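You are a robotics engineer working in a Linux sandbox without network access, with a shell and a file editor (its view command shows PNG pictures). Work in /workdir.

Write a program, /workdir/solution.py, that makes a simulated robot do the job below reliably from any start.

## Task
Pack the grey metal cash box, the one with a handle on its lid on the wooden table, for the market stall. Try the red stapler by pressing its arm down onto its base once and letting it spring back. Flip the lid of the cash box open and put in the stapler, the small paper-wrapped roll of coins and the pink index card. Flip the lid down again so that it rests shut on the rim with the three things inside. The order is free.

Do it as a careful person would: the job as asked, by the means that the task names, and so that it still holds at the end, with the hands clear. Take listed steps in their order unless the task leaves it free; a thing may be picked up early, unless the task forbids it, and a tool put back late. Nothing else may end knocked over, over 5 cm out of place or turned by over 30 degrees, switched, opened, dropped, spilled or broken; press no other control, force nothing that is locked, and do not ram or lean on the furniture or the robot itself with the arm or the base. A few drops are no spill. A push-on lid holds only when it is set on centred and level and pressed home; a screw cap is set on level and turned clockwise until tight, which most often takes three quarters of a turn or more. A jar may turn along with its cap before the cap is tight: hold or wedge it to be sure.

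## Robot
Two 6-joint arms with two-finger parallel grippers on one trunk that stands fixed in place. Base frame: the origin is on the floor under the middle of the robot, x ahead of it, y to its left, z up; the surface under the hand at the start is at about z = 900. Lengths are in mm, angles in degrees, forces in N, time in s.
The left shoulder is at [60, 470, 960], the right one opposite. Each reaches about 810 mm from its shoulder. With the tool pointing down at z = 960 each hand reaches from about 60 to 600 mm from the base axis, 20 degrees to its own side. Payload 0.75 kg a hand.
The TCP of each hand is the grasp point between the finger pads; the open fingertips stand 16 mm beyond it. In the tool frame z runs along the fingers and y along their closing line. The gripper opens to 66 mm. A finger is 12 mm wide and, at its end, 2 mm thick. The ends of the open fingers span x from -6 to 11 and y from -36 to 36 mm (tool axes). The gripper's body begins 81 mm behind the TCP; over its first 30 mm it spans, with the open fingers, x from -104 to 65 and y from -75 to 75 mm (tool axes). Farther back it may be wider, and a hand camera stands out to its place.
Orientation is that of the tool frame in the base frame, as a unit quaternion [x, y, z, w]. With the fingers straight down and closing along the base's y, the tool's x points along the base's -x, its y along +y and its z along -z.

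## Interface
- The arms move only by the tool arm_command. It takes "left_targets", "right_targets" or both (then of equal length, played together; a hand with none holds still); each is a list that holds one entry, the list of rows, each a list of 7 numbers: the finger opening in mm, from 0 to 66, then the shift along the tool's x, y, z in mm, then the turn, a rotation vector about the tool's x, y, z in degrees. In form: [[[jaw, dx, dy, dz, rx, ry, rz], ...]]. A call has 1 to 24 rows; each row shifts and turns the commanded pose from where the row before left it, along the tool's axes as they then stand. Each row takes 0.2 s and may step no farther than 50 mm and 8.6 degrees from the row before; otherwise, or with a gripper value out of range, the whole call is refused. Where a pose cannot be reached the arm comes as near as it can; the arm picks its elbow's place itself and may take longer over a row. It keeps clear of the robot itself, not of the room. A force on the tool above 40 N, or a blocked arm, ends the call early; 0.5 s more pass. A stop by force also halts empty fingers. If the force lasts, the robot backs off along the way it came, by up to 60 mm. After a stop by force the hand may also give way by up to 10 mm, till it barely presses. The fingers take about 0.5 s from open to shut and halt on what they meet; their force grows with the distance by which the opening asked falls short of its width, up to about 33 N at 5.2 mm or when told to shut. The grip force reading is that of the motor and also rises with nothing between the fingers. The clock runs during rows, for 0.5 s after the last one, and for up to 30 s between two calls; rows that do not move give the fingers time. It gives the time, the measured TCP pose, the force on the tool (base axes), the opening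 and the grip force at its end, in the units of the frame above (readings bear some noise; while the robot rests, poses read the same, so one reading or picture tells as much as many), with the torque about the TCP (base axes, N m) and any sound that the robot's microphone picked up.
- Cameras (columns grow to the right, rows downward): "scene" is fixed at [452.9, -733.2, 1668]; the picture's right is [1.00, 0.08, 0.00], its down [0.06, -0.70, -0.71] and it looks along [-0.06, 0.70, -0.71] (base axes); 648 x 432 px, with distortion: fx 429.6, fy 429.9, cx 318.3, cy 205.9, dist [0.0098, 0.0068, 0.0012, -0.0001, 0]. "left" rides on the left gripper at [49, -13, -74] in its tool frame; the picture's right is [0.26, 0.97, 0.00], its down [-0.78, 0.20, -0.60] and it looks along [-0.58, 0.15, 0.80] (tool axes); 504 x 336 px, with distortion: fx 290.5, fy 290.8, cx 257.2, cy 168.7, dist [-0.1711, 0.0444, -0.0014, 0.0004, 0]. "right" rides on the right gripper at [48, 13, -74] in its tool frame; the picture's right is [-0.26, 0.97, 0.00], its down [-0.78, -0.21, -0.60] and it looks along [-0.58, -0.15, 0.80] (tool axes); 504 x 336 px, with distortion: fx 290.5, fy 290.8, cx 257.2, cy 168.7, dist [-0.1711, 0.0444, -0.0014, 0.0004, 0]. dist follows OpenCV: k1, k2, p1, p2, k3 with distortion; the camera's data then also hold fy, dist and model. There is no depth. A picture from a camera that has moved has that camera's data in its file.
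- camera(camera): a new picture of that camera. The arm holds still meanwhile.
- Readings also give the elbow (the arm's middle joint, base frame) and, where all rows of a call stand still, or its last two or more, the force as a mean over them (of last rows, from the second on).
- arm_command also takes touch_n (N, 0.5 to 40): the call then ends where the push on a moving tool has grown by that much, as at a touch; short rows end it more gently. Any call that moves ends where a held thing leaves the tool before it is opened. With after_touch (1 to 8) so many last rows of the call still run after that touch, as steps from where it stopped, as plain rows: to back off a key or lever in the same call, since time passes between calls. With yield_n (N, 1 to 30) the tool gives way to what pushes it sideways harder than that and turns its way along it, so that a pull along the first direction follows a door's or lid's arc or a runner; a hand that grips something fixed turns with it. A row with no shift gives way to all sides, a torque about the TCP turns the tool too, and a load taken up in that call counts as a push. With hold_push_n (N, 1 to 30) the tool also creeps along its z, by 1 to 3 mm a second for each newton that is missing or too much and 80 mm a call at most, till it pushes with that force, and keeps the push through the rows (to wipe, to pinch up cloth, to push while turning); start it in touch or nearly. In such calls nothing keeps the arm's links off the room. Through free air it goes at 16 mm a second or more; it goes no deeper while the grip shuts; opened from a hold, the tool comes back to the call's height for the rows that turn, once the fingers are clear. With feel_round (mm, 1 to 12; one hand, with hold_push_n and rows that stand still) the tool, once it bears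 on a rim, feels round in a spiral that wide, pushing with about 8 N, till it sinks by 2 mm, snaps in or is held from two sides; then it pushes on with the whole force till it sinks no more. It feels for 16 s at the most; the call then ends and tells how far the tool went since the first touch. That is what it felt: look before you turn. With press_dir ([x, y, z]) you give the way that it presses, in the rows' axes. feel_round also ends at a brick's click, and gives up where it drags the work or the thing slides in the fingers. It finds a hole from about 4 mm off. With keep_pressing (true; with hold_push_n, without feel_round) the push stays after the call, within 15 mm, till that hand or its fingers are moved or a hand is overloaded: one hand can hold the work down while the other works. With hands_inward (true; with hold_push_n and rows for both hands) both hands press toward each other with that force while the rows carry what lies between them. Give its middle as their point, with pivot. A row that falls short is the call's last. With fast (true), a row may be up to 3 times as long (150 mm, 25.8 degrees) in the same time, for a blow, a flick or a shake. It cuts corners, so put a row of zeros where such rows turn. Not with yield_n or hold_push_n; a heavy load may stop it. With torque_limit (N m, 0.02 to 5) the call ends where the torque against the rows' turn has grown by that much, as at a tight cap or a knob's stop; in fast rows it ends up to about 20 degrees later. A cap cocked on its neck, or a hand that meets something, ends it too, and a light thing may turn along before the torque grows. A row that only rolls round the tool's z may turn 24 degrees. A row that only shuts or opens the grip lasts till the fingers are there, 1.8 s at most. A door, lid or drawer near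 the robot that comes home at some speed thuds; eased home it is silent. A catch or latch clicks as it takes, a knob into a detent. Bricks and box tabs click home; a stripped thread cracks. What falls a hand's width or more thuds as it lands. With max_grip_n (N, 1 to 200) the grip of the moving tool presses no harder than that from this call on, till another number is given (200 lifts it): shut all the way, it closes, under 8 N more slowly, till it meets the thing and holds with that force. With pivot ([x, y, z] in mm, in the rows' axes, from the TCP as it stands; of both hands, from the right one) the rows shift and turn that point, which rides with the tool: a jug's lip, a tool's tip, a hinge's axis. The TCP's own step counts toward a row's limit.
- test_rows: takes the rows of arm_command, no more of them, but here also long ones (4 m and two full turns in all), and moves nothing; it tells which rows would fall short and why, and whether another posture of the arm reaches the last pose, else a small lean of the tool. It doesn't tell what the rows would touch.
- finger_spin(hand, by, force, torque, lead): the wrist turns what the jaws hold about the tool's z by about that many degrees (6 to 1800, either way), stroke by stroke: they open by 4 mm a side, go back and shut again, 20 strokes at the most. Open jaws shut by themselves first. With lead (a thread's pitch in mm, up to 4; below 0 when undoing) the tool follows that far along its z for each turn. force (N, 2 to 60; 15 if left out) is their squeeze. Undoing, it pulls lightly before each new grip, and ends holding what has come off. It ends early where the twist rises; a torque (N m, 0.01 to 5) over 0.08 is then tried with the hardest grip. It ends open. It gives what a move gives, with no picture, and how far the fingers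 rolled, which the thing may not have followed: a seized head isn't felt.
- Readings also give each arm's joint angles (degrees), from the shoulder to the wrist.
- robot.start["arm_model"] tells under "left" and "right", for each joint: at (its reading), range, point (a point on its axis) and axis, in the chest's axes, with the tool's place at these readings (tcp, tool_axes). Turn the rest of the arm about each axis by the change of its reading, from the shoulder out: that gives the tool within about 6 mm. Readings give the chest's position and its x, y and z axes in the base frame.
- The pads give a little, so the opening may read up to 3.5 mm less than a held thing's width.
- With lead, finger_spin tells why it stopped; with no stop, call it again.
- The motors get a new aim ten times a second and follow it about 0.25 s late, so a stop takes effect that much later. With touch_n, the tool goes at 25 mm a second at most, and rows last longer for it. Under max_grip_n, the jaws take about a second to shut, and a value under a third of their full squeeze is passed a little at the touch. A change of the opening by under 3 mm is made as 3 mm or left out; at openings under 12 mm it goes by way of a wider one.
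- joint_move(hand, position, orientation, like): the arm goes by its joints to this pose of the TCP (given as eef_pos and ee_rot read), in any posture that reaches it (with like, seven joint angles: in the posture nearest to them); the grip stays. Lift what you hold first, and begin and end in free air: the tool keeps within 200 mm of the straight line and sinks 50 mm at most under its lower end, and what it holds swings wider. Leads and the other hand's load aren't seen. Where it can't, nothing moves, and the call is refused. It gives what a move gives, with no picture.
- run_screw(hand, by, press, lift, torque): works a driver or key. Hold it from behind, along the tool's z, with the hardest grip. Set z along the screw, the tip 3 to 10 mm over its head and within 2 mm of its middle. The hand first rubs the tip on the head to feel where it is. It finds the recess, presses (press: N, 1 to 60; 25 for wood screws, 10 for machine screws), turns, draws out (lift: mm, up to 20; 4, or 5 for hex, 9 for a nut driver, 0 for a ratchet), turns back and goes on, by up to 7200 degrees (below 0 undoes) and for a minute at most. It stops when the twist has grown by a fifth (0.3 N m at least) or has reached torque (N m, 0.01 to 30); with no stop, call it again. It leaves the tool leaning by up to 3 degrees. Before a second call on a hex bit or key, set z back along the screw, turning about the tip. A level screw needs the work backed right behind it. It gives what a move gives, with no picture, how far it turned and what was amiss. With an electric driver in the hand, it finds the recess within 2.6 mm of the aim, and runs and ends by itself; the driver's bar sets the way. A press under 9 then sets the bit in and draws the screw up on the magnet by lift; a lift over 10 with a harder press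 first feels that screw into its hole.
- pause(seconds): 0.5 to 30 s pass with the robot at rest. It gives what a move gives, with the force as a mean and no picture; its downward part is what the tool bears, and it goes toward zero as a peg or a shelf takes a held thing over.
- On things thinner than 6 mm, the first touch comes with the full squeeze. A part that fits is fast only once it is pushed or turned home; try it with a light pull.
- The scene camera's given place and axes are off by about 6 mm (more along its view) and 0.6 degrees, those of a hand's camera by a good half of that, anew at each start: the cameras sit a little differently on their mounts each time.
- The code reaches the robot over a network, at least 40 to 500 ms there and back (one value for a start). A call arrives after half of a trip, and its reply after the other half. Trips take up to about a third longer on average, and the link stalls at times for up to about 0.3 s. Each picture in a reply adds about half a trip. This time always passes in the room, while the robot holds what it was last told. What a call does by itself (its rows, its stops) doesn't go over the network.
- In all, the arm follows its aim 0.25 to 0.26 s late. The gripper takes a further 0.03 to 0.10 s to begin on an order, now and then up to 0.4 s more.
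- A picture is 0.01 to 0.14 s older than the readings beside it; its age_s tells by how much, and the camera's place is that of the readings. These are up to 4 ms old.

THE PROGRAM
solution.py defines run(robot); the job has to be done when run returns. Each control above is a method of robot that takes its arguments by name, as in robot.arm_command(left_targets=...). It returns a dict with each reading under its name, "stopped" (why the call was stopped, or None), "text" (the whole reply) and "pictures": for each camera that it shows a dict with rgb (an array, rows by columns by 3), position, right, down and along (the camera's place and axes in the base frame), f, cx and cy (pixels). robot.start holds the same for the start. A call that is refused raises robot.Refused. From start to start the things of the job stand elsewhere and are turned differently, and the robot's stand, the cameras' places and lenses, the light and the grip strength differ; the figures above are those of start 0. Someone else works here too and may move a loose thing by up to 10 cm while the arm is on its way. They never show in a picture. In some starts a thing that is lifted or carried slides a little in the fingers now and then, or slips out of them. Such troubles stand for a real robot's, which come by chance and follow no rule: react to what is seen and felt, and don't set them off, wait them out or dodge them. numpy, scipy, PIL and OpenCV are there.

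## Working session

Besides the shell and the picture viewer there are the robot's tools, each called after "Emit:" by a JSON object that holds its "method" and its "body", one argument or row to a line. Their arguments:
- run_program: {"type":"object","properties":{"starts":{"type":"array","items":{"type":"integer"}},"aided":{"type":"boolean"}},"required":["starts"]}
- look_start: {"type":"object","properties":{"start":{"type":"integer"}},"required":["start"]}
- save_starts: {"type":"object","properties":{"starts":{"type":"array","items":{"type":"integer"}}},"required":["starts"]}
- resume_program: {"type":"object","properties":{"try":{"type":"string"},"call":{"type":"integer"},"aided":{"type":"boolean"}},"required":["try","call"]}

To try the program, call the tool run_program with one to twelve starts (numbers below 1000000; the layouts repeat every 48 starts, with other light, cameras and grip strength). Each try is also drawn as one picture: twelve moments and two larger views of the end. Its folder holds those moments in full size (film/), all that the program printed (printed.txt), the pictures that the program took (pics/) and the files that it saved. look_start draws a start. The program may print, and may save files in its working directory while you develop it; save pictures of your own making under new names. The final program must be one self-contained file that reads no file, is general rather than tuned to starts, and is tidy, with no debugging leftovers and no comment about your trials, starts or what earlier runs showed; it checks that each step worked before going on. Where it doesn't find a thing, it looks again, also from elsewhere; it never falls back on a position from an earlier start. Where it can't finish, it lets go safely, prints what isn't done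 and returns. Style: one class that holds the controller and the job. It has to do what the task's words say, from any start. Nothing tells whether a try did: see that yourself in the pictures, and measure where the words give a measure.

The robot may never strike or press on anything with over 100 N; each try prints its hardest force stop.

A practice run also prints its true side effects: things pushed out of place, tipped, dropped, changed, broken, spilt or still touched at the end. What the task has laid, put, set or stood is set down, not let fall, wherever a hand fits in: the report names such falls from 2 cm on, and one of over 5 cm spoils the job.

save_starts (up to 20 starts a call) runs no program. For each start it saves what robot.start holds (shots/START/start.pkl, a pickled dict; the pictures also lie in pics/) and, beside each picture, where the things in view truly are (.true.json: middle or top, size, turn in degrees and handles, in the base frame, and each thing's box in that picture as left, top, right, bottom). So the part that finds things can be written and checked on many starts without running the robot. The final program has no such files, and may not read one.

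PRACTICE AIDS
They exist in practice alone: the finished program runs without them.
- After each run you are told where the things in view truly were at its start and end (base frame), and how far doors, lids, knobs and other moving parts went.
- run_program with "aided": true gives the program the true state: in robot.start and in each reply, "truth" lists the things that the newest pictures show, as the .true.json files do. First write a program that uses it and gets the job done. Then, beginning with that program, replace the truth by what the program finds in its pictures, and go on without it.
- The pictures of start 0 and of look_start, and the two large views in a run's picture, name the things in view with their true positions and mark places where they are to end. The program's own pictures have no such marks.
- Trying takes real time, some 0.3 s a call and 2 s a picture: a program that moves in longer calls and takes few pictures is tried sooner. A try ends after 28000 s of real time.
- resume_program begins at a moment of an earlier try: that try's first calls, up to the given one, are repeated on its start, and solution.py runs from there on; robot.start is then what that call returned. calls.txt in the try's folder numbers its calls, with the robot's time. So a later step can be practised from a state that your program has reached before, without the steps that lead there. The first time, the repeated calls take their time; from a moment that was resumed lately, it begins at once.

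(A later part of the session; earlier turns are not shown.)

View /workdir/view/v.png

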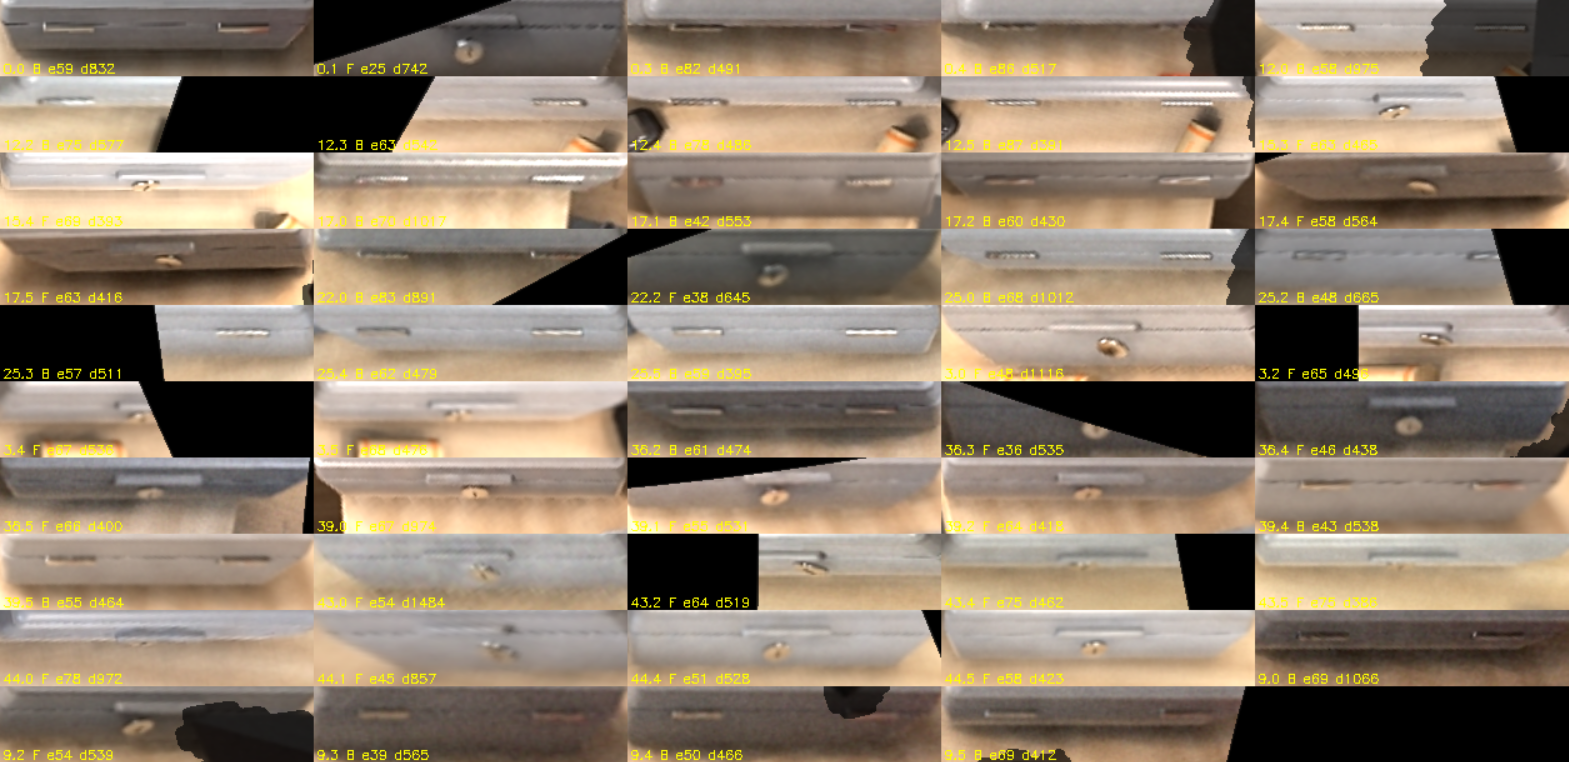

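```bash
cd /workdir && wc -l parts/* && cat tools/devlog.py && cat tools/build.py && cat exp/full.py
```

```text
   185 parts/a_base.py
    28 parts/b_class.py
    77 parts/c_shapes.py
    55 parts/d_kin.py
   348 parts/e_vision.py
   157 parts/f_motion.py
   140 parts/g_room.py
   258 parts/h_look.py
   208 parts/i_things.py
   117 parts/j_card.py
   232 parts/k_lid.py
    91 parts/l_job.py
  1896 total
import pickle, faulthandler, traceback, time
np.set_printoptions(precision=1, suppress=True, linewidth=200)
T0=time.time(); LIMIT=7
class Enough(Exception): pass
class Tap:
    def __init__(s, robot): s.robot=robot; s.start=robot.start; s.Refused=robot.Refused; s.log=[('start',{},robot.start)]; s.last=robot.start; s.truth={t['name']:t for t in robot.start.get('truth',[])}
    def __getattr__(s, name):
        def call(**k):
            r=getattr(s.robot,name)(**k); s.log.append((name,k,r))
            if name!='camera': s.last=r
            s.truth.update({t['name']:t for t in r.get('truth',[])})
            return r
        return call
def dev(robot, job, seconds=2400):
    faulthandler.dump_traceback_later(seconds, exit=True); tap=Tap(robot)
    try: job(tap)
    except Enough: print('enough setbacks')
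    except Exception: print(traceback.format_exc()[-900:])
    finally: pickle.dump(tap.log,open('log.pkl','wb')); faulthandler.cancel_dump_traceback_later()
TN={BOX:'cash box',STAPLER:'stapler',COINS:'coin roll',CARD:'index card',STAMP:'rubber stamp'}
def trace(p, robot, names=('glide','sink','set_jaw','travel','flick')):
    """log every motion with the truth, to trace.txt"""
    out=open('trace.txt','w'); depth=[0]; p.out=out
    def say(*a): print(len(robot.log)-1,*a,file=out,flush=True)
    def tr(n):
        t=robot.truth.get(TN.get(n)); return None if t is None else np.array([*t['centre'],t['yaw'],t.get('tilt',0)])
    last={}
    def wrap(name):
        f=getattr(p,name)
        def g(arm,*a,**k):
            depth[0]+=1
            try: return f(arm,*a,**k)
            finally:
                depth[0]-=1; r=robot.last; T=robot.truth; s=''
                now={n[:4]:tr(n).astype(int).tolist() for n in TN if tr(n) is not None}
                now.update(lid=T.get('cash box lid',{}).get('now'),arm=T.get('stapler arm',{}).get('now'))
                for n,v in now.items():
                    if last.get(n)!=v: s+=' %s%s'%(n,str(v).replace(', ',','))
                last.update(now)
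                if depth[0]==0 or s or r.get('heard'): say(' '*depth[0]+name,arm.name[0],p.tool(arm)[:3,3].round().astype(int),'e',(p.tool(arm)-p.tool_at(arm,arm.goal))[:3,3].round().astype(int),'F',np.round(r[arm.name+'_ft_force']).astype(int),'el%d'%arm.read[2],'w',arm.width,s,r.get('heard',''),(r.get('stopped') or '')[:60])
        setattr(p,name,g)
    for n in names: wrap(n)
    ob=p.observe
    def observe(view,wanted=None):
        shown=ob(view,wanted); s=''
        for n in {wanted or BOX,BOX}:
            t=tr(n)
            if t is not None:
                e=p.place_of(n)-[t[0],t[1],t[3]+180]; e[2]=wrapped(e[2],p.things[n].period if n!=BOX else 360); s+=' %s%s'%(n[:4],e)
        say('  see',view.name[0],wanted,shown,s,'lid',p.lid); return shown
    p.observe=observe
    def step(name):
        f=getattr(p,name)
        def g(*a,**k):
            say('>>',name,*[x if isinstance(x,str) else x.round() if isinstance(x,np.ndarray) and x.size<4 else '' for x in a],'t=%d cpu=%d real=%d'%(robot.last['time'],time.process_time(),time.time()-T0))
            if name in SAVED: save(p,robot)
            if name=='recover':
                depth.append(1)
                if len(depth)>LIMIT+1: raise Enough()
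            try: return f(*a,**k)
            except Setback as e: say('<< SETBACK',name,e); raise
        setattr(p,name,g)
    for n in ('survey','try_stapler','pack','open_lid','slide_box','set_aside','drag_card','take','put','shut_lid','press_home','recover','rediscover','inspect','park'): step(n)
    def tell(name):
        f=getattr(p,name)
        def g(*a):
            r=f(*a); say('  ',name,r,'true lid',robot.truth.get('cash box lid',{}).get('now')); return r
        setattr(p,name,g)
    for n in ('gap_darkness','seam_shows','lid_shows_shut'): tell(n)
    me=p.measure_edge
    def measure_edge(*a):
        me(*a); t=tr(STAMP); c=tr(CARD)
        if t is not None and c is not None: say('  edge %.1f, card inside %.1f true %.1f'%(p.edge,p.place_of(CARD)[0]-p.edge,c[0]-t[0]+60))
    p.measure_edge=measure_edge
SAVED=('try_stapler','open_lid','pack','shut_lid','slide_box')
def save(p, robot, name='state'):
    keep={k:v for k,v in vars(p).items() if k not in('robot','out') and not callable(v)}
    pickle.dump((keep,robot.truth),open('%s_%d.pkl'%(name,len(robot.log)-1),'wb'))
def restore(robot, path):
    p=CashBoxPacker.__new__(CashBoxPacker); keep,truth=pickle.load(open(path,'rb')); vars(p).update(keep); p.robot=robot
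    robot.truth={**truth,**robot.truth}; p.note(robot.start); return p
def true_place(robot,n):
    t=robot.truth[TN[n]]; return np.array([*t['centre'][:2],t['yaw']+180])
def go_on(p):
    p.anchor=p.anchor; sv=p.survey; p.survey=lambda:None; p.work()
import sys,glob
main=''.join(open(f).read() for f in sorted(glob.glob('/workdir/parts/*.py')))
if len(sys.argv)>1: main+='\n'+open('/workdir/tools/devlog.py').read()+''.join(open(f).read() for f in sys.argv[1:])
open('/workdir/solution.py','w').write(main); compile(main,'s','exec'); print(main.count('\n'),'lines')
def run(robot):
    def job(robot):
        t=time.process_time(); p=CashBoxPacker(robot); trace(p,robot); p.work()
        print('calls',len(robot.log),'t',int(robot.last['time']),'cpu',int(time.process_time()-t))
    dev(robot,job,4200)
```

```bash
cd /workdir && cat parts/a_base.py parts/b_class.py parts/c_shapes.py parts/d_kin.py
```

```text
"""Pack the cash box: try the stapler, open the lid, put the three things in and shut it.

Lengths are in mm and angles in degrees. Poses are 4 x 4 matrices, and the geometry
helpers take whole stacks of them, so that many candidate motions are rated at once.
"""
from collections import Counter
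from contextlib import contextmanager
from functools import partial
from types import SimpleNamespace

import cv2
import numpy as np
from scipy.ndimage import maximum_filter
from scipy.spatial.transform import Rotation

X, Y, Z = 0, 1, 2
TABLE, BOARD = 900.0, 19.0

# The arm, as six joints: waist, shoulder, elbow, forearm roll, wrist pitch, tool roll.
UPPER_ARM, FOREARM, HAND, CRANK = 305.9, 300.0, 199.7, 11.31
JOINT_LOW = np.array([-110.0, -65, 47, -166, 16, -162])
JOINT_HIGH = np.array([110.0, 63, 162, 166, 118, 162])
JOINT_EASE = np.array([14, 14, 21, 14, 14, 14])
JOINT_RESERVE = np.array([10, 5, 10, 6, 6, 8])
DEAD_BAND = np.array([0.12, 0.15, 0.2, 0.35, 0.35, 0.6])
FRICTION = np.array([0.15, 0.1, 0.1, 0.2, 0.25, 0.2])
LOAD_FRICTION = np.array([0, 0.1, 0.07, 0, 0, 0])
SAG = np.array([0, 0.14, 0.1, 0, 0, 0])
TIP = 16.0
OPEN = 66.0
FINGER = np.array([(x, y, z) for xs, y, z in (((-2.2, 7.8), 0, 16), ((-2.2, 7.8), 1.7, 16),
                                              ((-10.3, 12.1), 2.1, -8), ((-11, 12.8), 11.6, -8)) for x in xs])

# The things. The box's y points to its front, the stapler's x to its nose.
BOX, STAPLER, COINS, CARD, STAMP, PRESS = "cash box", "stapler", "coin roll", "index card", "stamp", "badge press"
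PACKED = (CARD, COINS, STAPLER)
BOX_FLOOR = 4.0
HINGE_Y, HINGE_Z, LID_OPEN = -86.0, 54.0, 105.0
LID_BLOCKS = [((0, 0, 78), (120, 79, 4)), ((0, 82, 65), (124, 2, 11)), ((0, -82, 65), (124, 2, 11)),
              ((123, 0, 65), (2, 83, 11)), ((-123, 0, 65), (2, 83, 11)), ((0, 0, 85), (47, 5, 5))]
LID_TOP = 81.5

# The motions: jaw openings, widths of what is held, and the bounds of the values that are planned.
LIFT, BACK_OFF, AMPLE, CARD_INSIDE, CIRCLE, MOST_TRIES = 70.0, 55.0, 15.0, 15.0, 17.0, 10
GRIPS = {STAPLER: SimpleNamespace(taking=56, leaving=44, widths=(27, 40), bounds=[(-15, 15), (-42, 42), (0, 0), (0, 1)]),
         COINS: SimpleNamespace(taking=37, leaving=33, widths=(19, 29), bounds=[(-10, 10), (-38, 38), (-24, 24), (0, 1)]),
         CARD: SimpleNamespace(taking=56, leaving=13, widths=(0.6, 5))}
PINCH = [(6, 40), (-65, 65), (-70, 70), (12, 24), (0, 1), (0, 45)]
LAYING = [(-50, 50), (-32, 32), (-200, 200), (26, 45)]
FLICK = [(-42, 42), (15, 22), (-55, 55), (5, 35), (0, 1)]
PULL = [(-16, 16), (-50, 50), (18, 30), (-50, 50), (-12, 30), (0, 1)]
FLICK_MARKS = [(0, 211, 6), (0, 186, -32), (0, 167, -32), (0, 163, 125), (0, 150, 41),
               (35, 158, -3), (55, 158, -3), (75, 158, -3), (96, 158, -3)]
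PULL_ANGLES = np.array([LID_OPEN, LID_OPEN, 88, 70])
LOWERING_MARKS = [(68, 160, 3), (50, 159, -1), (30, 160, -3), (15, 162, -3), (5.5, 164, -3), (4.5, 192, -3), (3, 218, 12)]


def turn(axis, degrees):
    """Rotation about a coordinate axis."""
    angle = np.radians(degrees)
    i, j = (axis + 1) % 3, (axis + 2) % 3
    pose = np.zeros(np.shape(angle) + (4, 4))
    pose[..., 3, 3] = pose[..., axis, axis] = 1
    pose[..., i, i] = pose[..., j, j] = np.cos(angle)
    pose[..., j, i] = np.sin(angle)
    pose[..., i, j] = -np.sin(angle)
    return pose


def shift(x=0.0, y=0.0, z=0.0):
    """Translation."""
    pose = np.zeros(np.broadcast(x, y, z).shape + (4, 4)) + np.eye(4)
    pose[..., X, 3], pose[..., Y, 3], pose[..., Z, 3] = x, y, z
    return pose


def motion(step):
    """Pose of a step given as a translation followed by a rotation vector."""
    step = np.asarray(step, float)
    pose = shift(step[..., 0], step[..., 1], step[..., 2])
    pose[..., :3, :3] = Rotation.from_rotvec(np.radians(step[..., 3:])).as_matrix()
    return pose


def step_between(first, second):
    """The step, in the axes of the first pose, that leads to the second."""
    change = inverse(first) @ second
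    return np.r_[change[:3, 3], np.degrees(Rotation.from_matrix(change[:3, :3]).as_rotvec())]


def inverse(pose):
    result = np.zeros_like(pose)
    result[..., :3, :3] = np.swapaxes(pose[..., :3, :3], -1, -2)
    result[..., :3, 3:] = -result[..., :3, :3] @ pose[..., :3, 3:]
    result[..., 3, 3] = 1
    return result


def apply(pose, points):
    return points @ np.swapaxes(pose[..., :3, :3], -1, -2) + pose[..., None, :3, 3]


def aimed(azimuth, tilt, roll):
    """Tool orientation: tilted from straight down toward an azimuth, then rolled."""
    return turn(Z, azimuth) @ turn(Y, 180 - tilt) @ turn(Z, roll)


def lying(x, y, yaw, height=0.0):
    """Pose of a thing that lies on the table."""
    return shift(x, y, TABLE + height) @ turn(Z, yaw)


def place_in(pose):
    """The x, y and yaw of a pose."""
    return np.array([pose[X, 3], pose[Y, 3], bearing(pose[Y, X], pose[X, X])])


def downward(pitch, roll, flip):
    """Tool orientation near straight down, closing along y, and turned end for end where flip is over a half."""
    return turn(X, roll) @ turn(Y, 180 + pitch) @ turn(Z, 180 * np.round(flip))


def sidelong(azimuth, dip, flip):
    """Tool orientation that dips below the level, with one finger over the other."""
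    return aimed(azimuth, 90 - dip, 180 * np.round(flip) - 90)


def tips(back=0.0, aside=0.0):
    """The TCP as seen from between the fingertips, drawn back and moved along the closing line."""
    return shift(-2.8, aside, -TIP - back)


def stacked(*poses):
    return np.stack(np.broadcast_arrays(*poses), -3)


def columns(*values):
    """Trial values, made ready to be combined with the marks of a motion."""
    return [np.asarray(value)[..., None] for value in values]


def hinged(angle):
    """Turns points of the box's frame along with its lid."""
    return shift(0, HINGE_Y, HINGE_Z) @ turn(X, angle) @ shift(0, -HINGE_Y, -HINGE_Z)


def wrapped(degrees, period=360):
    return (degrees + period / 2) % period - period / 2


def bearing(y, x):
    return np.degrees(np.arctan2(y, x))


def rounded_outline(half_x, half_y, z, radius=8.0):
    """Corner points of a level rectangle with rounded corners."""
    angles = np.radians(np.arange(4)[:, None] * 90 + [0, 45, 90])
    x = np.array([[1], [-1], [-1], [1]]) * (half_x - radius) + radius * np.cos(angles)
    y = np.array([[1], [1], [-1], [-1]]) * (half_y - radius) + radius * np.sin(angles)
    return np.stack([x.ravel(), y.ravel(), np.full(12, float(z))], -1)


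def border_probes(half_x, half_y, z, gap, spacing):
    """Probes (x, y, z, weight) just inside and just outside a level rectangle."""
    probes = []
    for sign in (1, -1):
        for offset, weight in ((-gap, 1), (gap, -1)):
            for x in np.linspace(gap - half_x, half_x - gap, int(2 * half_x / spacing) + 2)[1:-1]:
                probes.append((x, sign * (half_y + offset), z, weight))
            for y in np.linspace(gap - half_y, half_y - gap, int(2 * half_y / spacing) + 2)[1:-1]:
                probes.append((sign * (half_x + offset), y, z, weight))
    return probes


def line_probes(half_x, half_y, z):
    """Probes (x, y, z, weight) on a level rectangle: 1 where it runs along x, -1 where along y."""
    xs, ys = (np.linspace(-half, half, int(half / 6) + 2)[1:-1] for half in (half_x, half_y))
    return [probe for sign in (1, -1)
            for probe in [(x, sign * half_y, z, 1) for x in xs] + [(sign * half_x, y, z, -1) for y in ys]]


class Setback(Exception):
    """A step did not work out; the reason is its message."""


class CashBoxPacker:
    """Controls the two arms, one at a time, and does the job with them."""

    def __init__(self, robot):
        self.robot = robot
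        self.random = np.random.default_rng(0)
        self.things = self.build_things()
        self.arms = {name: SimpleNamespace(name=name, shoulder=np.array([60.0, y, 960.0]), jaw=OPEN, load=None,
                                           heading=np.ones(6), bias=np.zeros((2, 6)))
                     for name, y in (("left", 470), ("right", -470))}
        self.wood = {}
        self.heard = ""
        self.pressed = False
        self.packed = {}
        self.lid = 0.0
        self.latched = True
        self.stroke = 119
        self.box_home = np.zeros(3)
        self.swept = []
        self.edge = None
        self.left_end, self.right_end = 170.0, -440.0
        self.tray_side = -1200.0
        self.start_estimate()
        self.note(robot.start)
        for arm in self.arms.values():
            arm.home = arm.read
            arm.sight = self.make_view(arm.name, robot.start["pictures"][arm.name])

    # ---------------------------------------------------------------- shapes

    @staticmethod
    def build_things():
        """What the things look like: colour, convex parts, search probes and symmetry."""
        body = np.vstack([rounded_outline(119.2, 78.2, 0.5), rounded_outline(125, 84, 52.5)])
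        lid = np.vstack([rounded_outline(125 - inset, 84 - inset, z)
                         for inset, z in ((0, 53), (2, 74), (7, 77), (18, 81.5))])
        stations = ((-70, 15.8, 27.6, 39.5), (-40, 17.2, 33.3, 47.2), (0, 17.5, 36.3, 54.5),
                    (40, 17.6, 44.9, 57.1), (66, 14.7, 45.9, 55.4))
        cap = np.array([(x, side * y, z) for x, w, low, top in stations for side in (1, -1)
                        for y, z in ((w, low), (w, top - 6), (w - 3, top - 2), (w - 9, top))])
        cap_probes = [(x, y, z, weight) for x, z in ((-55, 38), (-30, 44), (0, 48), (25, 51), (50, 51))
                      for y, weight in ((-7, 1), (7, 1), (-31, -1), (31, -1))]
        cap_probes += [(-62, 0, 38, 2), (-84, 0, 38, -2), (59, 0, 51, 2), (80, 0, 51, -2)]
        around = np.radians(np.arange(0, 360, 30))
        roll = np.array([(x, 12.5 * np.sin(a), 12.5 + 12.5 * np.cos(a)) for x in (-35, 35) for a in around])
        band_probes = [(side * x, y, z, weight) for side in (1, -1)
                       for y, z in ((-9.5, 20.5), (-5, 24), (0, 24), (5, 24), (9.5, 20.5))
                       for x, weight in ((28.5, 1), (19, -0.5), (38, -0.3))]
        band_probes += [(x, y, 20.5, -0.5) for x in (-28.5, 28.5) for y in (-22, 22)]
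        stamp = np.vstack([rounded_outline(31, 16, 1), rounded_outline(16, 16, 78)])
        stamp_probes = [(x, 0, 18, 1) for x in (-24, -15, 15, 24)] + [(0, 0, 35, 1), (0, 0, 50, 1)]
        stamp_probes += [(8 * np.sin(a), 8 * np.cos(a), 62, 1) for a in around[::2]]
        stamp_probes += [(48 * np.sin(a), 34 * np.cos(a), z, -0.5) for a in around for z in (8, 62)]
        press_probes = [(x, y, 18, 1) for x in (-52, -42) for y in (-44, -22, 0, 22, 44)]
        press_probes += [(x, y, 18, 1) for x in (-25, 0) for y in (-44, 44)]
        press_probes += [(-76, y, 18, -1) for y in (-40, 0, 40)] + [(x, y, 18, -1) for x in (-50, -25) for y in (-68, 68)]

        upright = [(side * x, y, z, weight) for side in (1, -1) for y, z in ((-102, 90), (-114, 135), (-126, 180))
                   for x, weight in ((117, 1), (135, -1))]

        walls = [((0, y, 27), (124, 5, 26)) for y in (-79, 79)]
        walls += [((x, 0, 27), (5, 83, 26)) for x in (-120, 120)]
        stapler_balls = [(x, 0, z, 19) for x, top in ((-57, 22), (-20, 33), (20, 38), (57, 38)) for z in (19, top)]
        card_balls = [(x, y, 1, 1) for x in np.linspace(-63, 63, 5) for y in (-37, 0, 37)]
        box_balls = [(x, y, 30, 16) for x, y, _, inside in border_probes(125, 84, 0, 8, 22) if inside > 0]
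        roll_balls = [(x, 0, 12.5, 12.5) for x in (-24, 0, 24)]

        def thing(balls=(), period=180, blur=3.0, zone=((440, -30), (180, 560)), **looks):
            return SimpleNamespace(balls=np.array(balls), period=period, blur=blur, zone=zone, found=False, **looks)

        return {
            CARD: thing(colour="pink", sure=0.4, parts=[rounded_outline(63.5, 38, 1, 0.1)],
                        probes=border_probes(63.5, 38, 1, 4, 14),
                        blocks=[((0, 0, 0.5), (63.5, 38, 0.5))], balls=card_balls),
            STAPLER: thing(colour="red", sure=0.45, parts=[cap], probes=cap_probes, period=360, blur=5.0,
                           blocks=[((0, 0, 28.5), (75, 19, 28.5))], balls=stapler_balls),
            BOX: thing(colour="cool", sure=0.3, parts=[body, lid], zone=((540, -100), (220, 290)),
                       blocks=walls, balls=box_balls + [(x, y, 30, 16) for x in (-117, 117) for y in (-76, 76)],
                       probes={0: border_probes(121, 80, 12, 6, 22) + border_probes(122, 81, 74, 5, 22),
                               LID_OPEN: border_probes(121, 80, 12, 6, 22) + border_probes(125, 84, 52, 5, 22) + upright},
                       lines={0: line_probes(125, 84, 53) + line_probes(122, 81, 75) + line_probes(48, 3, 85),
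                              LID_OPEN: line_probes(124, 83, 53) + [(x, -129, 218, 1) for x in range(-108, 109, 24)]}),
            COINS: thing(colour="orange", sure=0.35, parts=[roll], probes=band_probes, blur=1.0,
                         blocks=[((0, 0, 12.5), (35, 13, 12.5))], balls=roll_balls),
            STAMP: thing(colour="brown", sure=0.3, parts=[stamp], probes=stamp_probes, zone=((400, -380), (120, 300)),
                         blocks=[((0, 0, 43), (36, 36, 42))]),
            PRESS: thing(colour="red", sure=0.25, parts=[rounded_outline(60, 55, 18)], probes=press_probes, period=1,
                         zone=((755, -300), (90, 300)), blocks=[((60, 0, 15), (125, 60, 15)), ((90, 0, 250), (120, 50, 250))]),
        }

    @staticmethod
    def hand_balls(jaw):
        """Balls (x, y, z, radius) in the tool's frame that fill the gripper and the wrist."""
        balls = []
        for z, half_width, thickness in ((14.5, 5.5, 3), (8, 7, 5), (0, 9, 8), (-10, 12, 12), (-22, 16, 17),
                                         (-36, 22, 23), (-52, 28, 28), (-68, 22, 26)):
            radius = thickness / 2
            middle = np.interp(z, [-12, 16], [0, 2.8])
            balls += [(middle + x * (half_width - radius), y * (jaw / 2 + radius), z, radius)
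                      for x in (-1, 1) for y in (-1, 1)]
        balls += [(x, y, -91, 18) for x in (-8, 8) for y in (-62, -37, -12, 12, 37, 62)]
        balls += [(50, -13, -84, 17), (50, 13, -84, 17), (-50, 0, -124, 22), (-84, -13, -118, 25),
                  (-84, 13, -118, 25), (0, 0, -128, 36), (0, 0, -164, 42), (0, 0, -HAND, 48)]
        return np.array(balls)

    # ------------------------------------------------------------ kinematics

    @staticmethod
    def links(arm, joints):
        """Frames at the shoulder, the elbow, the wrist (before and after its pitch) and the TCP."""
        waist, shoulder, elbow, roll, pitch, spin = np.moveaxis(joints, -1, 0)
        upper = shift(*arm.shoulder) @ turn(Z, waist) @ turn(Y, shoulder + CRANK)
        fore = upper @ shift(z=UPPER_ARM) @ turn(Y, elbow - CRANK)
        wrist = fore @ shift(z=FOREARM) @ turn(Z, roll)
        hand = wrist @ turn(Y, pitch)
        return upper, fore, wrist, hand, hand @ shift(z=HAND) @ turn(Z, spin)

    def tool_at(self, arm, joints):
        return self.links(arm, joints)[-1]

    @staticmethod
    def joints_for(arm, pose):
        """Joint angles for a tool pose. Out of reach, the elbow's angle sinks below its range."""
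        wrist = pose[..., :3, 3] - HAND * pose[..., :3, Z] - arm.shoulder
        waist = bearing(wrist[..., Y], wrist[..., X])
        distance = np.linalg.norm(wrist, axis=-1)
        cosine = (distance ** 2 - UPPER_ARM ** 2 - FOREARM ** 2) / (2 * UPPER_ARM * FOREARM)
        bend = np.arccos(np.clip(cosine, -1, 1))
        rise = (bearing(np.hypot(wrist[..., X], wrist[..., Y]), wrist[..., Z])
                - bearing(FOREARM * np.sin(bend), UPPER_ARM + FOREARM * np.cos(bend)))
        bend = np.degrees(bend)
        rest = turn(Y, -rise - bend) @ turn(Z, -waist) @ pose
        beyond = np.maximum(distance - UPPER_ARM - FOREARM, 0)
        return np.stack([waist, rise - CRANK, bend + CRANK - beyond / 2, bearing(rest[..., Y, Z], rest[..., X, Z]),
                         np.degrees(np.arccos(np.clip(rest[..., Z, Z], -1, 1))),
                         bearing(rest[..., Z, Y], -rest[..., Z, X])], -1)

    def weight_torques(self, arm, joints):
        """Rough torque (N m) of the arm's own weight about each joint."""
        upper, fore, wrist, hand, _ = self.links(arm, joints)
        masses = np.array([0.8, 0.8, 0.25, 0.8])
        centres = np.array([(frame @ shift(z=z))[:3, 3]
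                            for frame, z in ((upper, UPPER_ARM / 2), (fore, FOREARM / 2), (wrist, 0), (hand, 85))])
        torques = np.zeros(6)
        for joint, (frame, axis) in enumerate(((upper, Y), (fore, Y), (wrist, Z), (wrist, Y))):
            moment = masses[joint:] @ np.cross(centres[joint:] - frame[:3, 3], [0, 0, -9.81e-3])
            torques[joint + 1] = moment @ frame[:3, axis]
        return torques

    def joint_errors(self, arm, torques, state):
        """How far the joints truly stand from their readings: an offset and a sag under weight."""
        return state[..., self.slots[arm.name, "offset"]] + state[..., self.slots[arm.name, "sag"]] * torques

    def arm_balls(self, arm, joints, balls):
        """Centres and radii of the hand's balls and of some along the forearm."""
        _, fore, _, _, tool = self.links(arm, joints)
        along = np.array([(0, 0, z) for z in np.linspace(0, FOREARM, 7)[:-1]])
        centres = np.concatenate([apply(tool, balls[:, :3]), apply(fore, along)], -2)
        return centres, np.r_[balls[:, 3], np.full(len(along), 48.0)]
```

```bash
cd /workdir && cat parts/e_vision.py
```

```text
    # ---------------------------------------------------------------- seeing
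    # One Gaussian estimate holds the places of the things together with the errors of the
    # joints and of the cameras' mounts. Every picture refines it by the things' outlines.

    def start_estimate(self):
        spreads = {("scene", "mount"): [5, 5, 10, 0.6, 0.6, 0.6]}
        for hand in ("left", "right"):
            spreads[hand, "offset"] = [0.8, 1, 0.8, 2.5, 1.3, 2.5]
            spreads[hand, "sag"] = [1e-3, 0.04, 0.15, 0.4, 0.4, 1e-3]
            spreads[hand, "mount"] = [2.3, 2.3, 5, 0.35, 0.35, 0.35]
        spreads.update({name: [1, 1, 1] for name in self.things})
        ends = np.cumsum([len(spread) for spread in spreads.values()])
        self.slots = {key: np.arange(end - len(spread), end) for (key, spread), end in zip(spreads.items(), ends)}
        self.state = np.zeros(ends[-1])
        self.covariance = np.diag(np.concatenate(list(spreads.values())) ** 2.0)

    def place_of(self, name):
        return self.state[self.slots[name]].copy()

    def pose_of(self, name, state=None):
        return lying(*np.moveaxis((self.state if state is None else state)[..., self.slots[name]], -1, 0))

    def forget(self, key, values, spread):
        """Start a part of the estimate afresh."""
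        slots = self.slots[key]
        self.state[slots] = values
        self.covariance[slots, :] = self.covariance[:, slots] = 0
        self.covariance[slots, slots] = np.square(spread)

    def believe(self, name, place, spread=8.0):
        self.forget(name, place, [spread, spread, spread / 2])
        self.things[name].found = True

    def camera_pose(self, view, state=None):
        state = self.state if state is None else state
        pose = view.mount @ motion(state[..., self.slots[view.name, "mount"]])
        return self.carrier_pose(view, state) @ pose

    def carrier_pose(self, view, state):
        if view.name == "scene":
            return np.eye(4)
        arm = self.arms[view.name]
        return self.tool_at(arm, view.joints + self.joint_errors(arm, view.torques, state))

    @staticmethod
    def pixels(view, points):
        """Where points, given in the camera's frame, show in the picture."""
        depth = np.maximum(points[..., Z], 1)
        x, y = points[..., X] / depth, points[..., Y] / depth
        k1, k2, p1, p2, _ = view.distortion
        square = np.minimum(x * x + y * y, 2.5)
        gain = 1 + square * (k1 + square * k2)
        bent = np.stack([x * gain + 2 * p1 * x * y + p2 * (square + 2 * x * x),
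                         y * gain + 2 * p2 * x * y + p1 * (square + 2 * y * y)], -1)
        return np.clip(bent * view.focal + view.centre, -3000, 3000)

    @staticmethod
    def sample(image, pixels, outside=0.0):
        pixels = pixels.astype(np.float32)
        return cv2.remap(image, pixels[..., 0], pixels[..., 1], cv2.INTER_LINEAR, borderValue=outside)

    def level_pixels(self, view, xs, ys, z):
        """Pixels of a level grid, rows along x and columns along y."""
        grid = np.stack(np.broadcast_arrays(xs[:, None], ys[None, :], z), -1)
        return self.pixels(view, apply(inverse(self.camera_pose(view)), grid))

    def make_view(self, name, picture):
        """A picture with its camera's model, the parts hidden by the arms, and its colour maps."""
        pose = shift(*picture["position"])
        axes = np.column_stack([picture["right"], picture["down"], picture["along"]])
        pose[:3, :3] = Rotation.from_matrix(axes).as_matrix()
        view = SimpleNamespace(name=name, mount=pose, distortion=np.array(picture["dist"], float),
                               focal=np.array([picture["f"], picture["fy"]]),
                               centre=np.array([picture["cx"], picture["cy"]]),
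                               rgb=np.asarray(picture["rgb"], np.float32))
        if name != "scene":
            arm = self.arms[name]
            view.joints, view.jaw = arm.read, arm.width
            view.torques = self.weight_torques(arm, arm.read)
            view.mount = inverse(self.tool_at(arm, arm.read)) @ pose
        view.arms = [(arm, self.true_joints(arm), arm.width, self.load_balls(arm)) for arm in self.arms.values()]
        view.hidden = self.hidden_by_arms(view)
        view.maps = self.colour_maps(view)
        return view

    def hidden_by_arms(self, view):
        height, width = view.rgb.shape[:2]
        grid = np.stack(np.meshgrid(np.arange(1.5, width, 4), np.arange(1.5, height, 4)), -1)
        rays = cv2.undistortPoints(((grid - view.centre) / view.focal).reshape(-1, 1, 2), np.eye(3), view.distortion)
        rays = np.c_[rays[:, 0], np.ones(len(rays))]
        rays /= np.linalg.norm(rays, axis=1, keepdims=True)
        hidden = np.zeros(len(rays), bool)
        for arm, joints, jaw, load in view.arms:
            if arm.name == view.name:
                joints = view.joints + self.joint_errors(arm, view.torques, self.state)
            balls = np.vstack([self.hand_balls(jaw), np.maximum(load, [-np.inf] * 3 + [24])])
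            centres, radii = self.arm_balls(arm, joints, balls)
            centres = apply(inverse(self.camera_pose(view)), centres)
            distances = np.linalg.norm(centres, axis=1)
            radii = radii + (2 if arm.name == view.name else 10)
            apart = distances > radii + 12
            hidden |= (rays @ centres[apart].T > np.sqrt(distances[apart] ** 2 - radii[apart] ** 2)).any(1)
        return cv2.resize(hidden.reshape(grid.shape[:2]).astype(np.float32), (width, height))

    def colour_maps(self, view):
        """How much each pixel is of each colour, from 0 to 1, judged against the table's wood."""
        logs = np.log(cv2.GaussianBlur(view.rgb, (0, 0), 0.7) + 6)
        features = np.dstack([logs[..., 0] - logs[..., 1], logs[..., 1] - logs[..., 2], logs[..., 1]])
        pixels = self.level_pixels(view, np.arange(300, 620, 8.0), np.arange(-450, 400, 8.0), TABLE)
        red, yellow, light = self.sample(features, pixels)[self.sample(view.hidden, pixels, 1) < 0.1].T
        wood = (red + yellow > 0.18) & (red + yellow < 0.65) & (abs(red - yellow) < 0.18) & (light > 3.9)
        if wood.sum() > 40:
            self.wood[view.name] = np.median([red[wood], yellow[wood], light[wood]], axis=1)
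        table = self.wood.get(view.name, np.array([0.16, 0.2, 5.0]))
        red, yellow, light = np.moveaxis(features - table.astype(np.float32), -1, 0)
        warmth = red + yellow

        def above(values, level, softness):
            return np.clip(0.5 + (values - np.float32(level)) / softness, 0, 1)

        lit = above(light, -1.5, 0.4)
        return {
            "light": light,
            "shades": np.dstack([light, 1.5 * warmth]),
            "line": cv2.morphologyEx(light, cv2.MORPH_BLACKHAT, np.ones((7, 7), np.uint8)) * 3,
            "cool": above(-warmth, 0.12, 0.16),
            "dark": above(-light, 0.85, 0.4),
            "grey": above(-warmth, 0.12, 0.16) * above(warmth, -0.385, 0.07) * above(yellow - red, -0.25, 0.1) * lit,
            "pink": above(red - yellow, 0.2, 0.16) * above(-yellow, 0.07, 0.08) * above(-red, -0.5, 0.15) * lit,
            "red": above(red, 0.3, 0.25) * above(red - yellow, 0.33, 0.2) * above(yellow, -0.27, 0.1),
            "orange": above(warmth, 0.25, 0.3) * above(yellow, 0.03, 0.1) * above(light, -0.9, 0.3),
            "brown": above(warmth, 0.17, 0.2) * above(yellow, 0.02, 0.1) * above(-light, 0.05, 0.3) * lit,
        }

    def probe_scores(self, view, xs, ys, yaws, probes, layer):
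        """Weighted sums of probes at each place of a grid. layer turns level pixels into values for each yaw."""
        probes, cell = np.array(probes, float), xs[1] - xs[0]
        pad = int(np.hypot(probes[:, X], probes[:, Y]).max() / cell) + 2
        wide_x, wide_y = (axis[0] + cell * np.arange(-pad, len(axis) + pad) for axis in (xs, ys))
        layers = {z: layer(self.level_pixels(view, wide_x, wide_y, TABLE + z)) for z in set(probes[:, Z])}
        scores = np.zeros((len(yaws), len(xs), len(ys)), np.float32)
        for number, yaw in enumerate(yaws):
            cells = np.round(apply(turn(Z, yaw), probes[:, :3]) / cell).astype(int) + pad
            for (i, j, _), (z, weight) in zip(cells, probes[:, 2:]):
                scores[number] += np.float32(weight) * layers[z][number][i:i + len(xs), j:j + len(ys)]
        return scores / np.maximum(probes[:, 3], 0).sum()

    def match_scores(self, name, view, xs, ys, yaws):
        """How well a thing fits a picture at each place of a grid, by its colour. The box's lines count as well."""
        thing, scores = self.things[name], partial(self.probe_scores, view, xs, ys, yaws)

        def colour(pixels):
            evidence = view.maps[thing.colour] - (0.5 if name == BOX else 0.2)
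            return [self.sample(evidence * (1 - view.hidden), pixels)] * len(yaws)

        def lines(pixels):
            cell = xs[1] - xs[0]
            image = cv2.GaussianBlur(self.sample(view.maps["shades"], pixels), (0, 0), 1.5 / cell)
            along_x, along_y = np.gradient(image, cell, axis=(0, 1))
            squares = (along_y - 1j * along_x) ** 2
            clear = cv2.erode(1 - self.sample(view.hidden, pixels, 1), np.ones((3, 3), np.uint8))
            directions = clear * squares.sum(-1) / (abs(squares).sum(-1) + 0.015 ** 2)
            return [(directions * np.exp(-2j * np.radians(yaw))).real for yaw in yaws]

        if name != BOX:
            return scores(thing.probes, colour)
        return 0.4 * scores(thing.probes[self.lid], colour) + 0.5 * scores(thing.lines[self.lid], lines)

    def match_grid(self, name, view, place, leeway, cell, yaws):
        """Places around a given one, and their scores."""
        xs, ys = (middle + np.arange(-half, half + cell / 2, cell) for middle, half in zip(place, leeway))
        yaws = place[2] + yaws
        places = np.stack(np.meshgrid(yaws, xs, ys, indexing="ij"), -1)[..., [1, 2, 0]]
        on_table = xs[:, None] > (self.edge or 0) + 25 * (name == STAMP)
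        return places, self.match_scores(name, view, xs, ys, yaws) * on_table

    def discover(self, name, views, cells=9):
        """Search the table for a thing, in pictures that may be out of line within some cells of the grid."""
        thing, total = self.things[name], 0
        middle, leeway = thing.zone
        for view in views:
            places, scores = self.match_grid(name, view, (*middle, 0), leeway, 3.5, np.arange(0, thing.period, 4 if name == BOX else 9))
            for other in self.things:
                if other != name and self.things[other].found:
                    offsets = apply(inverse(self.pose_of(other)), np.dstack([places[0, ..., :2], 0 * scores[0]]))
                    half = abs(self.things[other].parts[0]).max(0) + 8 if other != BOX or not self.lid else [0, 0]
                    scores[:, (abs(offsets[..., X]) < half[X]) & (abs(offsets[..., Y]) < half[Y])] = 0
            scores = np.clip(scores - thing.sure / 2, 0, None)
            total = total + maximum_filter(scores, (3, cells, cells), mode="wrap") + 0.2 * scores
        thing.found = False
        if total.max() > thing.sure * 0.7:
            self.believe(name, places[np.unravel_index(total.argmax(), total.shape)], 15)

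    def varied_states(self):
        return self.state + 1e-3 * np.vstack([np.zeros(len(self.state)), np.eye(len(self.state))])

    def track(self, name, view, aimed_at=False):
        """Match a known thing in a picture, also if it has been moved. Tells whether it shows."""
        thing, states = self.things[name], self.varied_states()
        to_camera = inverse(self.camera_pose(view, states))
        pixels = self.pixels(view, apply(to_camera @ self.pose_of(name, states), np.vstack(thing.parts)))
        slopes = (pixels[1:] - pixels[0]).reshape(len(self.state), -1).T
        slopes = np.linalg.pinv(slopes[:, self.slots[name]]) @ slopes
        doubt = slopes @ self.covariance @ slopes.T + np.diag([3.0, 3.0, 4.0]) ** 2
        reach = {CARD: 90, COINS: 90, PRESS: 0}.get(name, 48)
        places, scores = self.match_grid(name, view, self.place_of(name), (129, 129), 3, np.linspace(-reach, reach, 31))
        offsets = places - self.place_of(name)
        surprise = ((offsets @ np.linalg.inv(doubt)) * offsets).sum(-1)
        best = np.unravel_index((scores * (1 - 0.006 * np.minimum(surprise, 16))).argmax(), scores.shape)
        if scores[best] < thing.sure:
            return False
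        if surprise[best] > (10 if aimed_at else 16):
            if not aimed_at and scores[best] < 1.5 * thing.sure:
                return False
            self.believe(name, places[best], 20)
            return self.track(name, view)
        places, scores = self.match_grid(name, view, places[best], (20, 20), 1, np.arange(-16, 17, 2))
        places, weights = places.reshape(-1, 3), np.exp((scores.ravel() - scores.max()) / 0.02)
        noise = np.cov(places.T, aweights=weights, bias=True) + np.eye(3) * thing.blur ** 2
        gain = self.covariance @ slopes.T @ np.linalg.inv(slopes @ self.covariance @ slopes.T + noise)
        self.state = self.state + gain @ (np.average(places, 0, weights) - self.place_of(name))
        self.covariance = self.covariance - gain @ slopes @ self.covariance
        return True

    def spots(self, name):
        """Some points that a look at the thing should take in."""
        thing = self.things[name]
        points = np.vstack([thing.parts[0], apply(hinged(self.lid), thing.parts[1])] if name == BOX else thing.parts)
        return apply(self.pose_of(name), points[::len(points) // 12 | 1] * [1.1, 1.1, 1])

    def outline_of(self, view, pose, shape, least_spacing):
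        """Points along a convex part's outline, their pixels and their outward normals."""
        x, y, z = apply(pose, shape).mean(0)
        facing = apply(turn(X, bearing(y, np.hypot(x, z))) @ turn(Y, -bearing(x, z)) @ pose, shape)
        if facing[:, Z].min() < 10 or z < 0:
            return None
        hull = cv2.convexHull((1000 * facing[:, :2] / facing[:, 2:]).astype(np.float32), returnPoints=False)
        hull = shape[np.r_[hull[:, 0], hull[0]]]
        lengths = np.r_[0, np.cumsum(np.linalg.norm(np.diff(hull, axis=0), axis=1))]
        spacing = max(np.linalg.norm([x, y, z]) * 5 / view.focal[0], least_spacing)
        marks = np.arange(0, lengths[-1] - 0.3, spacing)[:, None] + [0, 0.3]
        points = np.stack([np.interp(marks, lengths, column) for column in hull.T], -1)
        return self.with_normals(view, pose, points[:, 0], points[:, 1])

    def with_normals(self, view, pose, points, neighbours):
        pixels = self.pixels(view, apply(pose, points))
        tangents = self.pixels(view, apply(pose, neighbours)) - pixels
        return points, pixels, tangents[:, ::-1] * [1, -1] / (np.linalg.norm(tangents, axis=1, keepdims=True) + 1e-9)

    def finger_samples(self, view):
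        """Outlines of the fingertips: per part its owner (none), colour, points, pixels and normals."""
        pose = inverse(self.camera_pose(view)) @ self.carrier_pose(view, self.state)
        outlines = [self.outline_of(view, pose, (FINGER + [0, view.jaw / 2, 0]) * [1, side, 1], 1.5) for side in (1, -1)]
        return [(None, "dark", *(part[outline[0][:, Z] > -4] for part in outline)) for outline in outlines]

    def thing_samples(self, view):
        """The same for the things, as far as nothing else stands before or behind their outlines."""
        to_camera = inverse(self.camera_pose(view))
        cover, outlines = view.hidden.copy(), []
        for name, thing in self.things.items():
            shapes = [thing.parts[0], apply(hinged(self.lid), thing.parts[1])] if name == BOX else thing.parts
            for shape in shapes if thing.found else []:
                outline = self.outline_of(view, to_camera @ self.pose_of(name), shape, 4)
                if outline is not None:
                    cv2.fillPoly(cover, [np.round(outline[1]).astype(np.int32)], 1.0)
                    if name in (BOX, STAPLER, CARD):
                        outlines.append((name, outline))
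        samples = []
        for name, (points, pixels, normals) in outlines:
            clear = self.sample(cover, (pixels + 3 * normals)[None], 1)[0] < 0.1
            clear &= (points[:, Z] > 30) | (name != BOX)
            samples.append((name, self.things[name].colour, points[clear], pixels[clear], normals[clear]))
        if self.things[BOX].found and not self.lid:
            samples.append(self.seam_samples(view, to_camera @ self.pose_of(BOX)))
        return [sample for sample in samples if len(sample[2])]

    def seam_samples(self, view, pose):
        """The same for the dark line between the box and its shut lid, on the walls that face the camera."""
        along = np.arange(-108, 109, 8.0)
        points = np.array([(x, y, 53) for x in along[abs(along) > 40] for y in (-84, 84)]
                          + [(x, y, 53) for y in along[abs(along) < 70] for x in (-125, 125)])
        outward = np.where(abs(points) == [125, 84, 0], np.sign(points), 0)
        to_eye = inverse(pose)[:3, 3] - points
        facing = (to_eye * outward).sum(1) > 0.3 * np.linalg.norm(to_eye, axis=1)
        points, pixels, normals = self.with_normals(view, pose, points, points + np.cross(outward, [0, 0, 0.3]))
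        clear = facing & (self.sample(view.hidden, pixels[None], 1)[0] < 0.1)
        return BOX, "line", points[clear], pixels[clear], normals[clear]

    def find_edges(self, view, owner, colour, pixels, normals, reach):
        """How far along each normal the part's colour ends, and whether it plainly does so."""
        offsets = np.arange(-int(reach.max()) - 4, int(reach.max()) + 5)
        lines = pixels[:, None] + normals[:, None] * offsets[:, None]
        share = self.sample(view.maps[colour], lines)
        blocked = self.sample(view.hidden if owner else np.zeros_like(view.hidden), lines, 1) > 0.1
        windows = np.lib.stride_tricks.sliding_window_view
        kernel = [0, 0, 0, 1, 1.6, 1, 0, 0, 0] if colour == "line" else [1, 1, 1, 0.6, 0, -0.6, -1, -1, -1]
        drop = windows(share, 9, axis=1) @ np.array(kernel) / 3.6
        drop[windows(blocked, 9, axis=1).any(-1) | (abs(offsets[4:-4]) > reach[:, None])] = 0
        rows = np.arange(len(pixels))
        best = (drop * (1 - 0.3 * (offsets[4:-4] / reach[:, None]) ** 2)).argmax(1)
        if colour == "line":
            near = share[rows[:, None], best[:, None] + np.arange(2, 7)] ** 2 + 1e-6
            return offsets[4:-4][best] + near @ np.arange(-2, 3) / near.sum(1), drop[rows, best] > 0.2
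        colours = self.sample(view.rgb, lines)[rows[:, None], best[:, None] + np.arange(1, 8)]
        colours = colours - 0.8 * colours.mean(-1, keepdims=True)
        contrast = colours[:, 0] - colours[:, -1]
        inside = np.einsum("ijk,ik->ij", colours - colours[:, -1:], contrast)
        inside = np.clip(inside / (np.square(contrast).sum(1, keepdims=True) + 1e-6), 0, 1)
        return offsets[4:-4][best] + inside.sum(1) - 3.5, drop[rows, best] > 0.4

    def refine(self, views, samples_of):
        """Fit the estimate to the outlines in pictures."""
        prior, stiffness = self.state.copy(), np.linalg.inv(self.covariance)
        for shrink in (1, 0.7, 0.45, 0.3, 0.15, 0, 0):
            states, found = self.varied_states(), []
            for view in views:
                to_camera = inverse(self.camera_pose(view, states))
                for owner, colour, points, pixels, normals in samples_of(view):
                    pose = self.pose_of(owner, states) if owner else self.carrier_pose(view, states)
                    seen = apply(to_camera @ pose, points)
                    slopes = ((self.pixels(view, seen[1:]) - pixels) * normals).sum(-1).T / 1e-3
                    spread = np.sqrt(((slopes @ self.covariance) * slopes).sum(1))
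                    reach = np.clip(shrink * np.minimum(3 * spread, 40), 3, 5 if colour == "line" else None)
                    miss, plain = self.find_edges(view, owner, colour, pixels, normals, reach)
                    noise = np.hypot(1.2, view.focal[0] / seen[0, :, Z]) * (1.5 if colour == "cool" else 1)
                    found.append(np.c_[miss, reach, noise, slopes][plain])
            if sum(map(len, found)) < 12:
                self.state = prior
                return
            found = np.vstack(found)
            (misses, reaches, noises), slopes, change = found[:, :3].T, found[:, 3:], np.zeros(len(prior))
            for scale in (1, 0.5, 0.3, 0.2, 0.2):
                left = misses - slopes @ change
                weights = 1 / (noises ** 2 + (reaches / 4) ** 2) / (1 + (left / (scale * reaches + 0.3)) ** 2)
                information = stiffness + slopes.T @ (slopes * weights[:, None])
                pull = slopes.T @ (weights * misses) + stiffness @ (prior - self.state)
                change = np.linalg.solve(information, pull)
            self.state = self.state + change
        self.covariance = np.linalg.inv(information)

    def fit_fingers(self, arm, views):
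        """Find how a hand's camera truly sits, from the fingertips: they are dark in every picture."""
        own = [view for view in views if view.name == arm.name] + [arm.sight]
        arm.sight.maps["dark"] = np.min([view.maps["dark"] for view in own], 0)
        self.refine([arm.sight], self.finger_samples)
        for view in own:
            view.hidden = self.hidden_by_arms(view)
```

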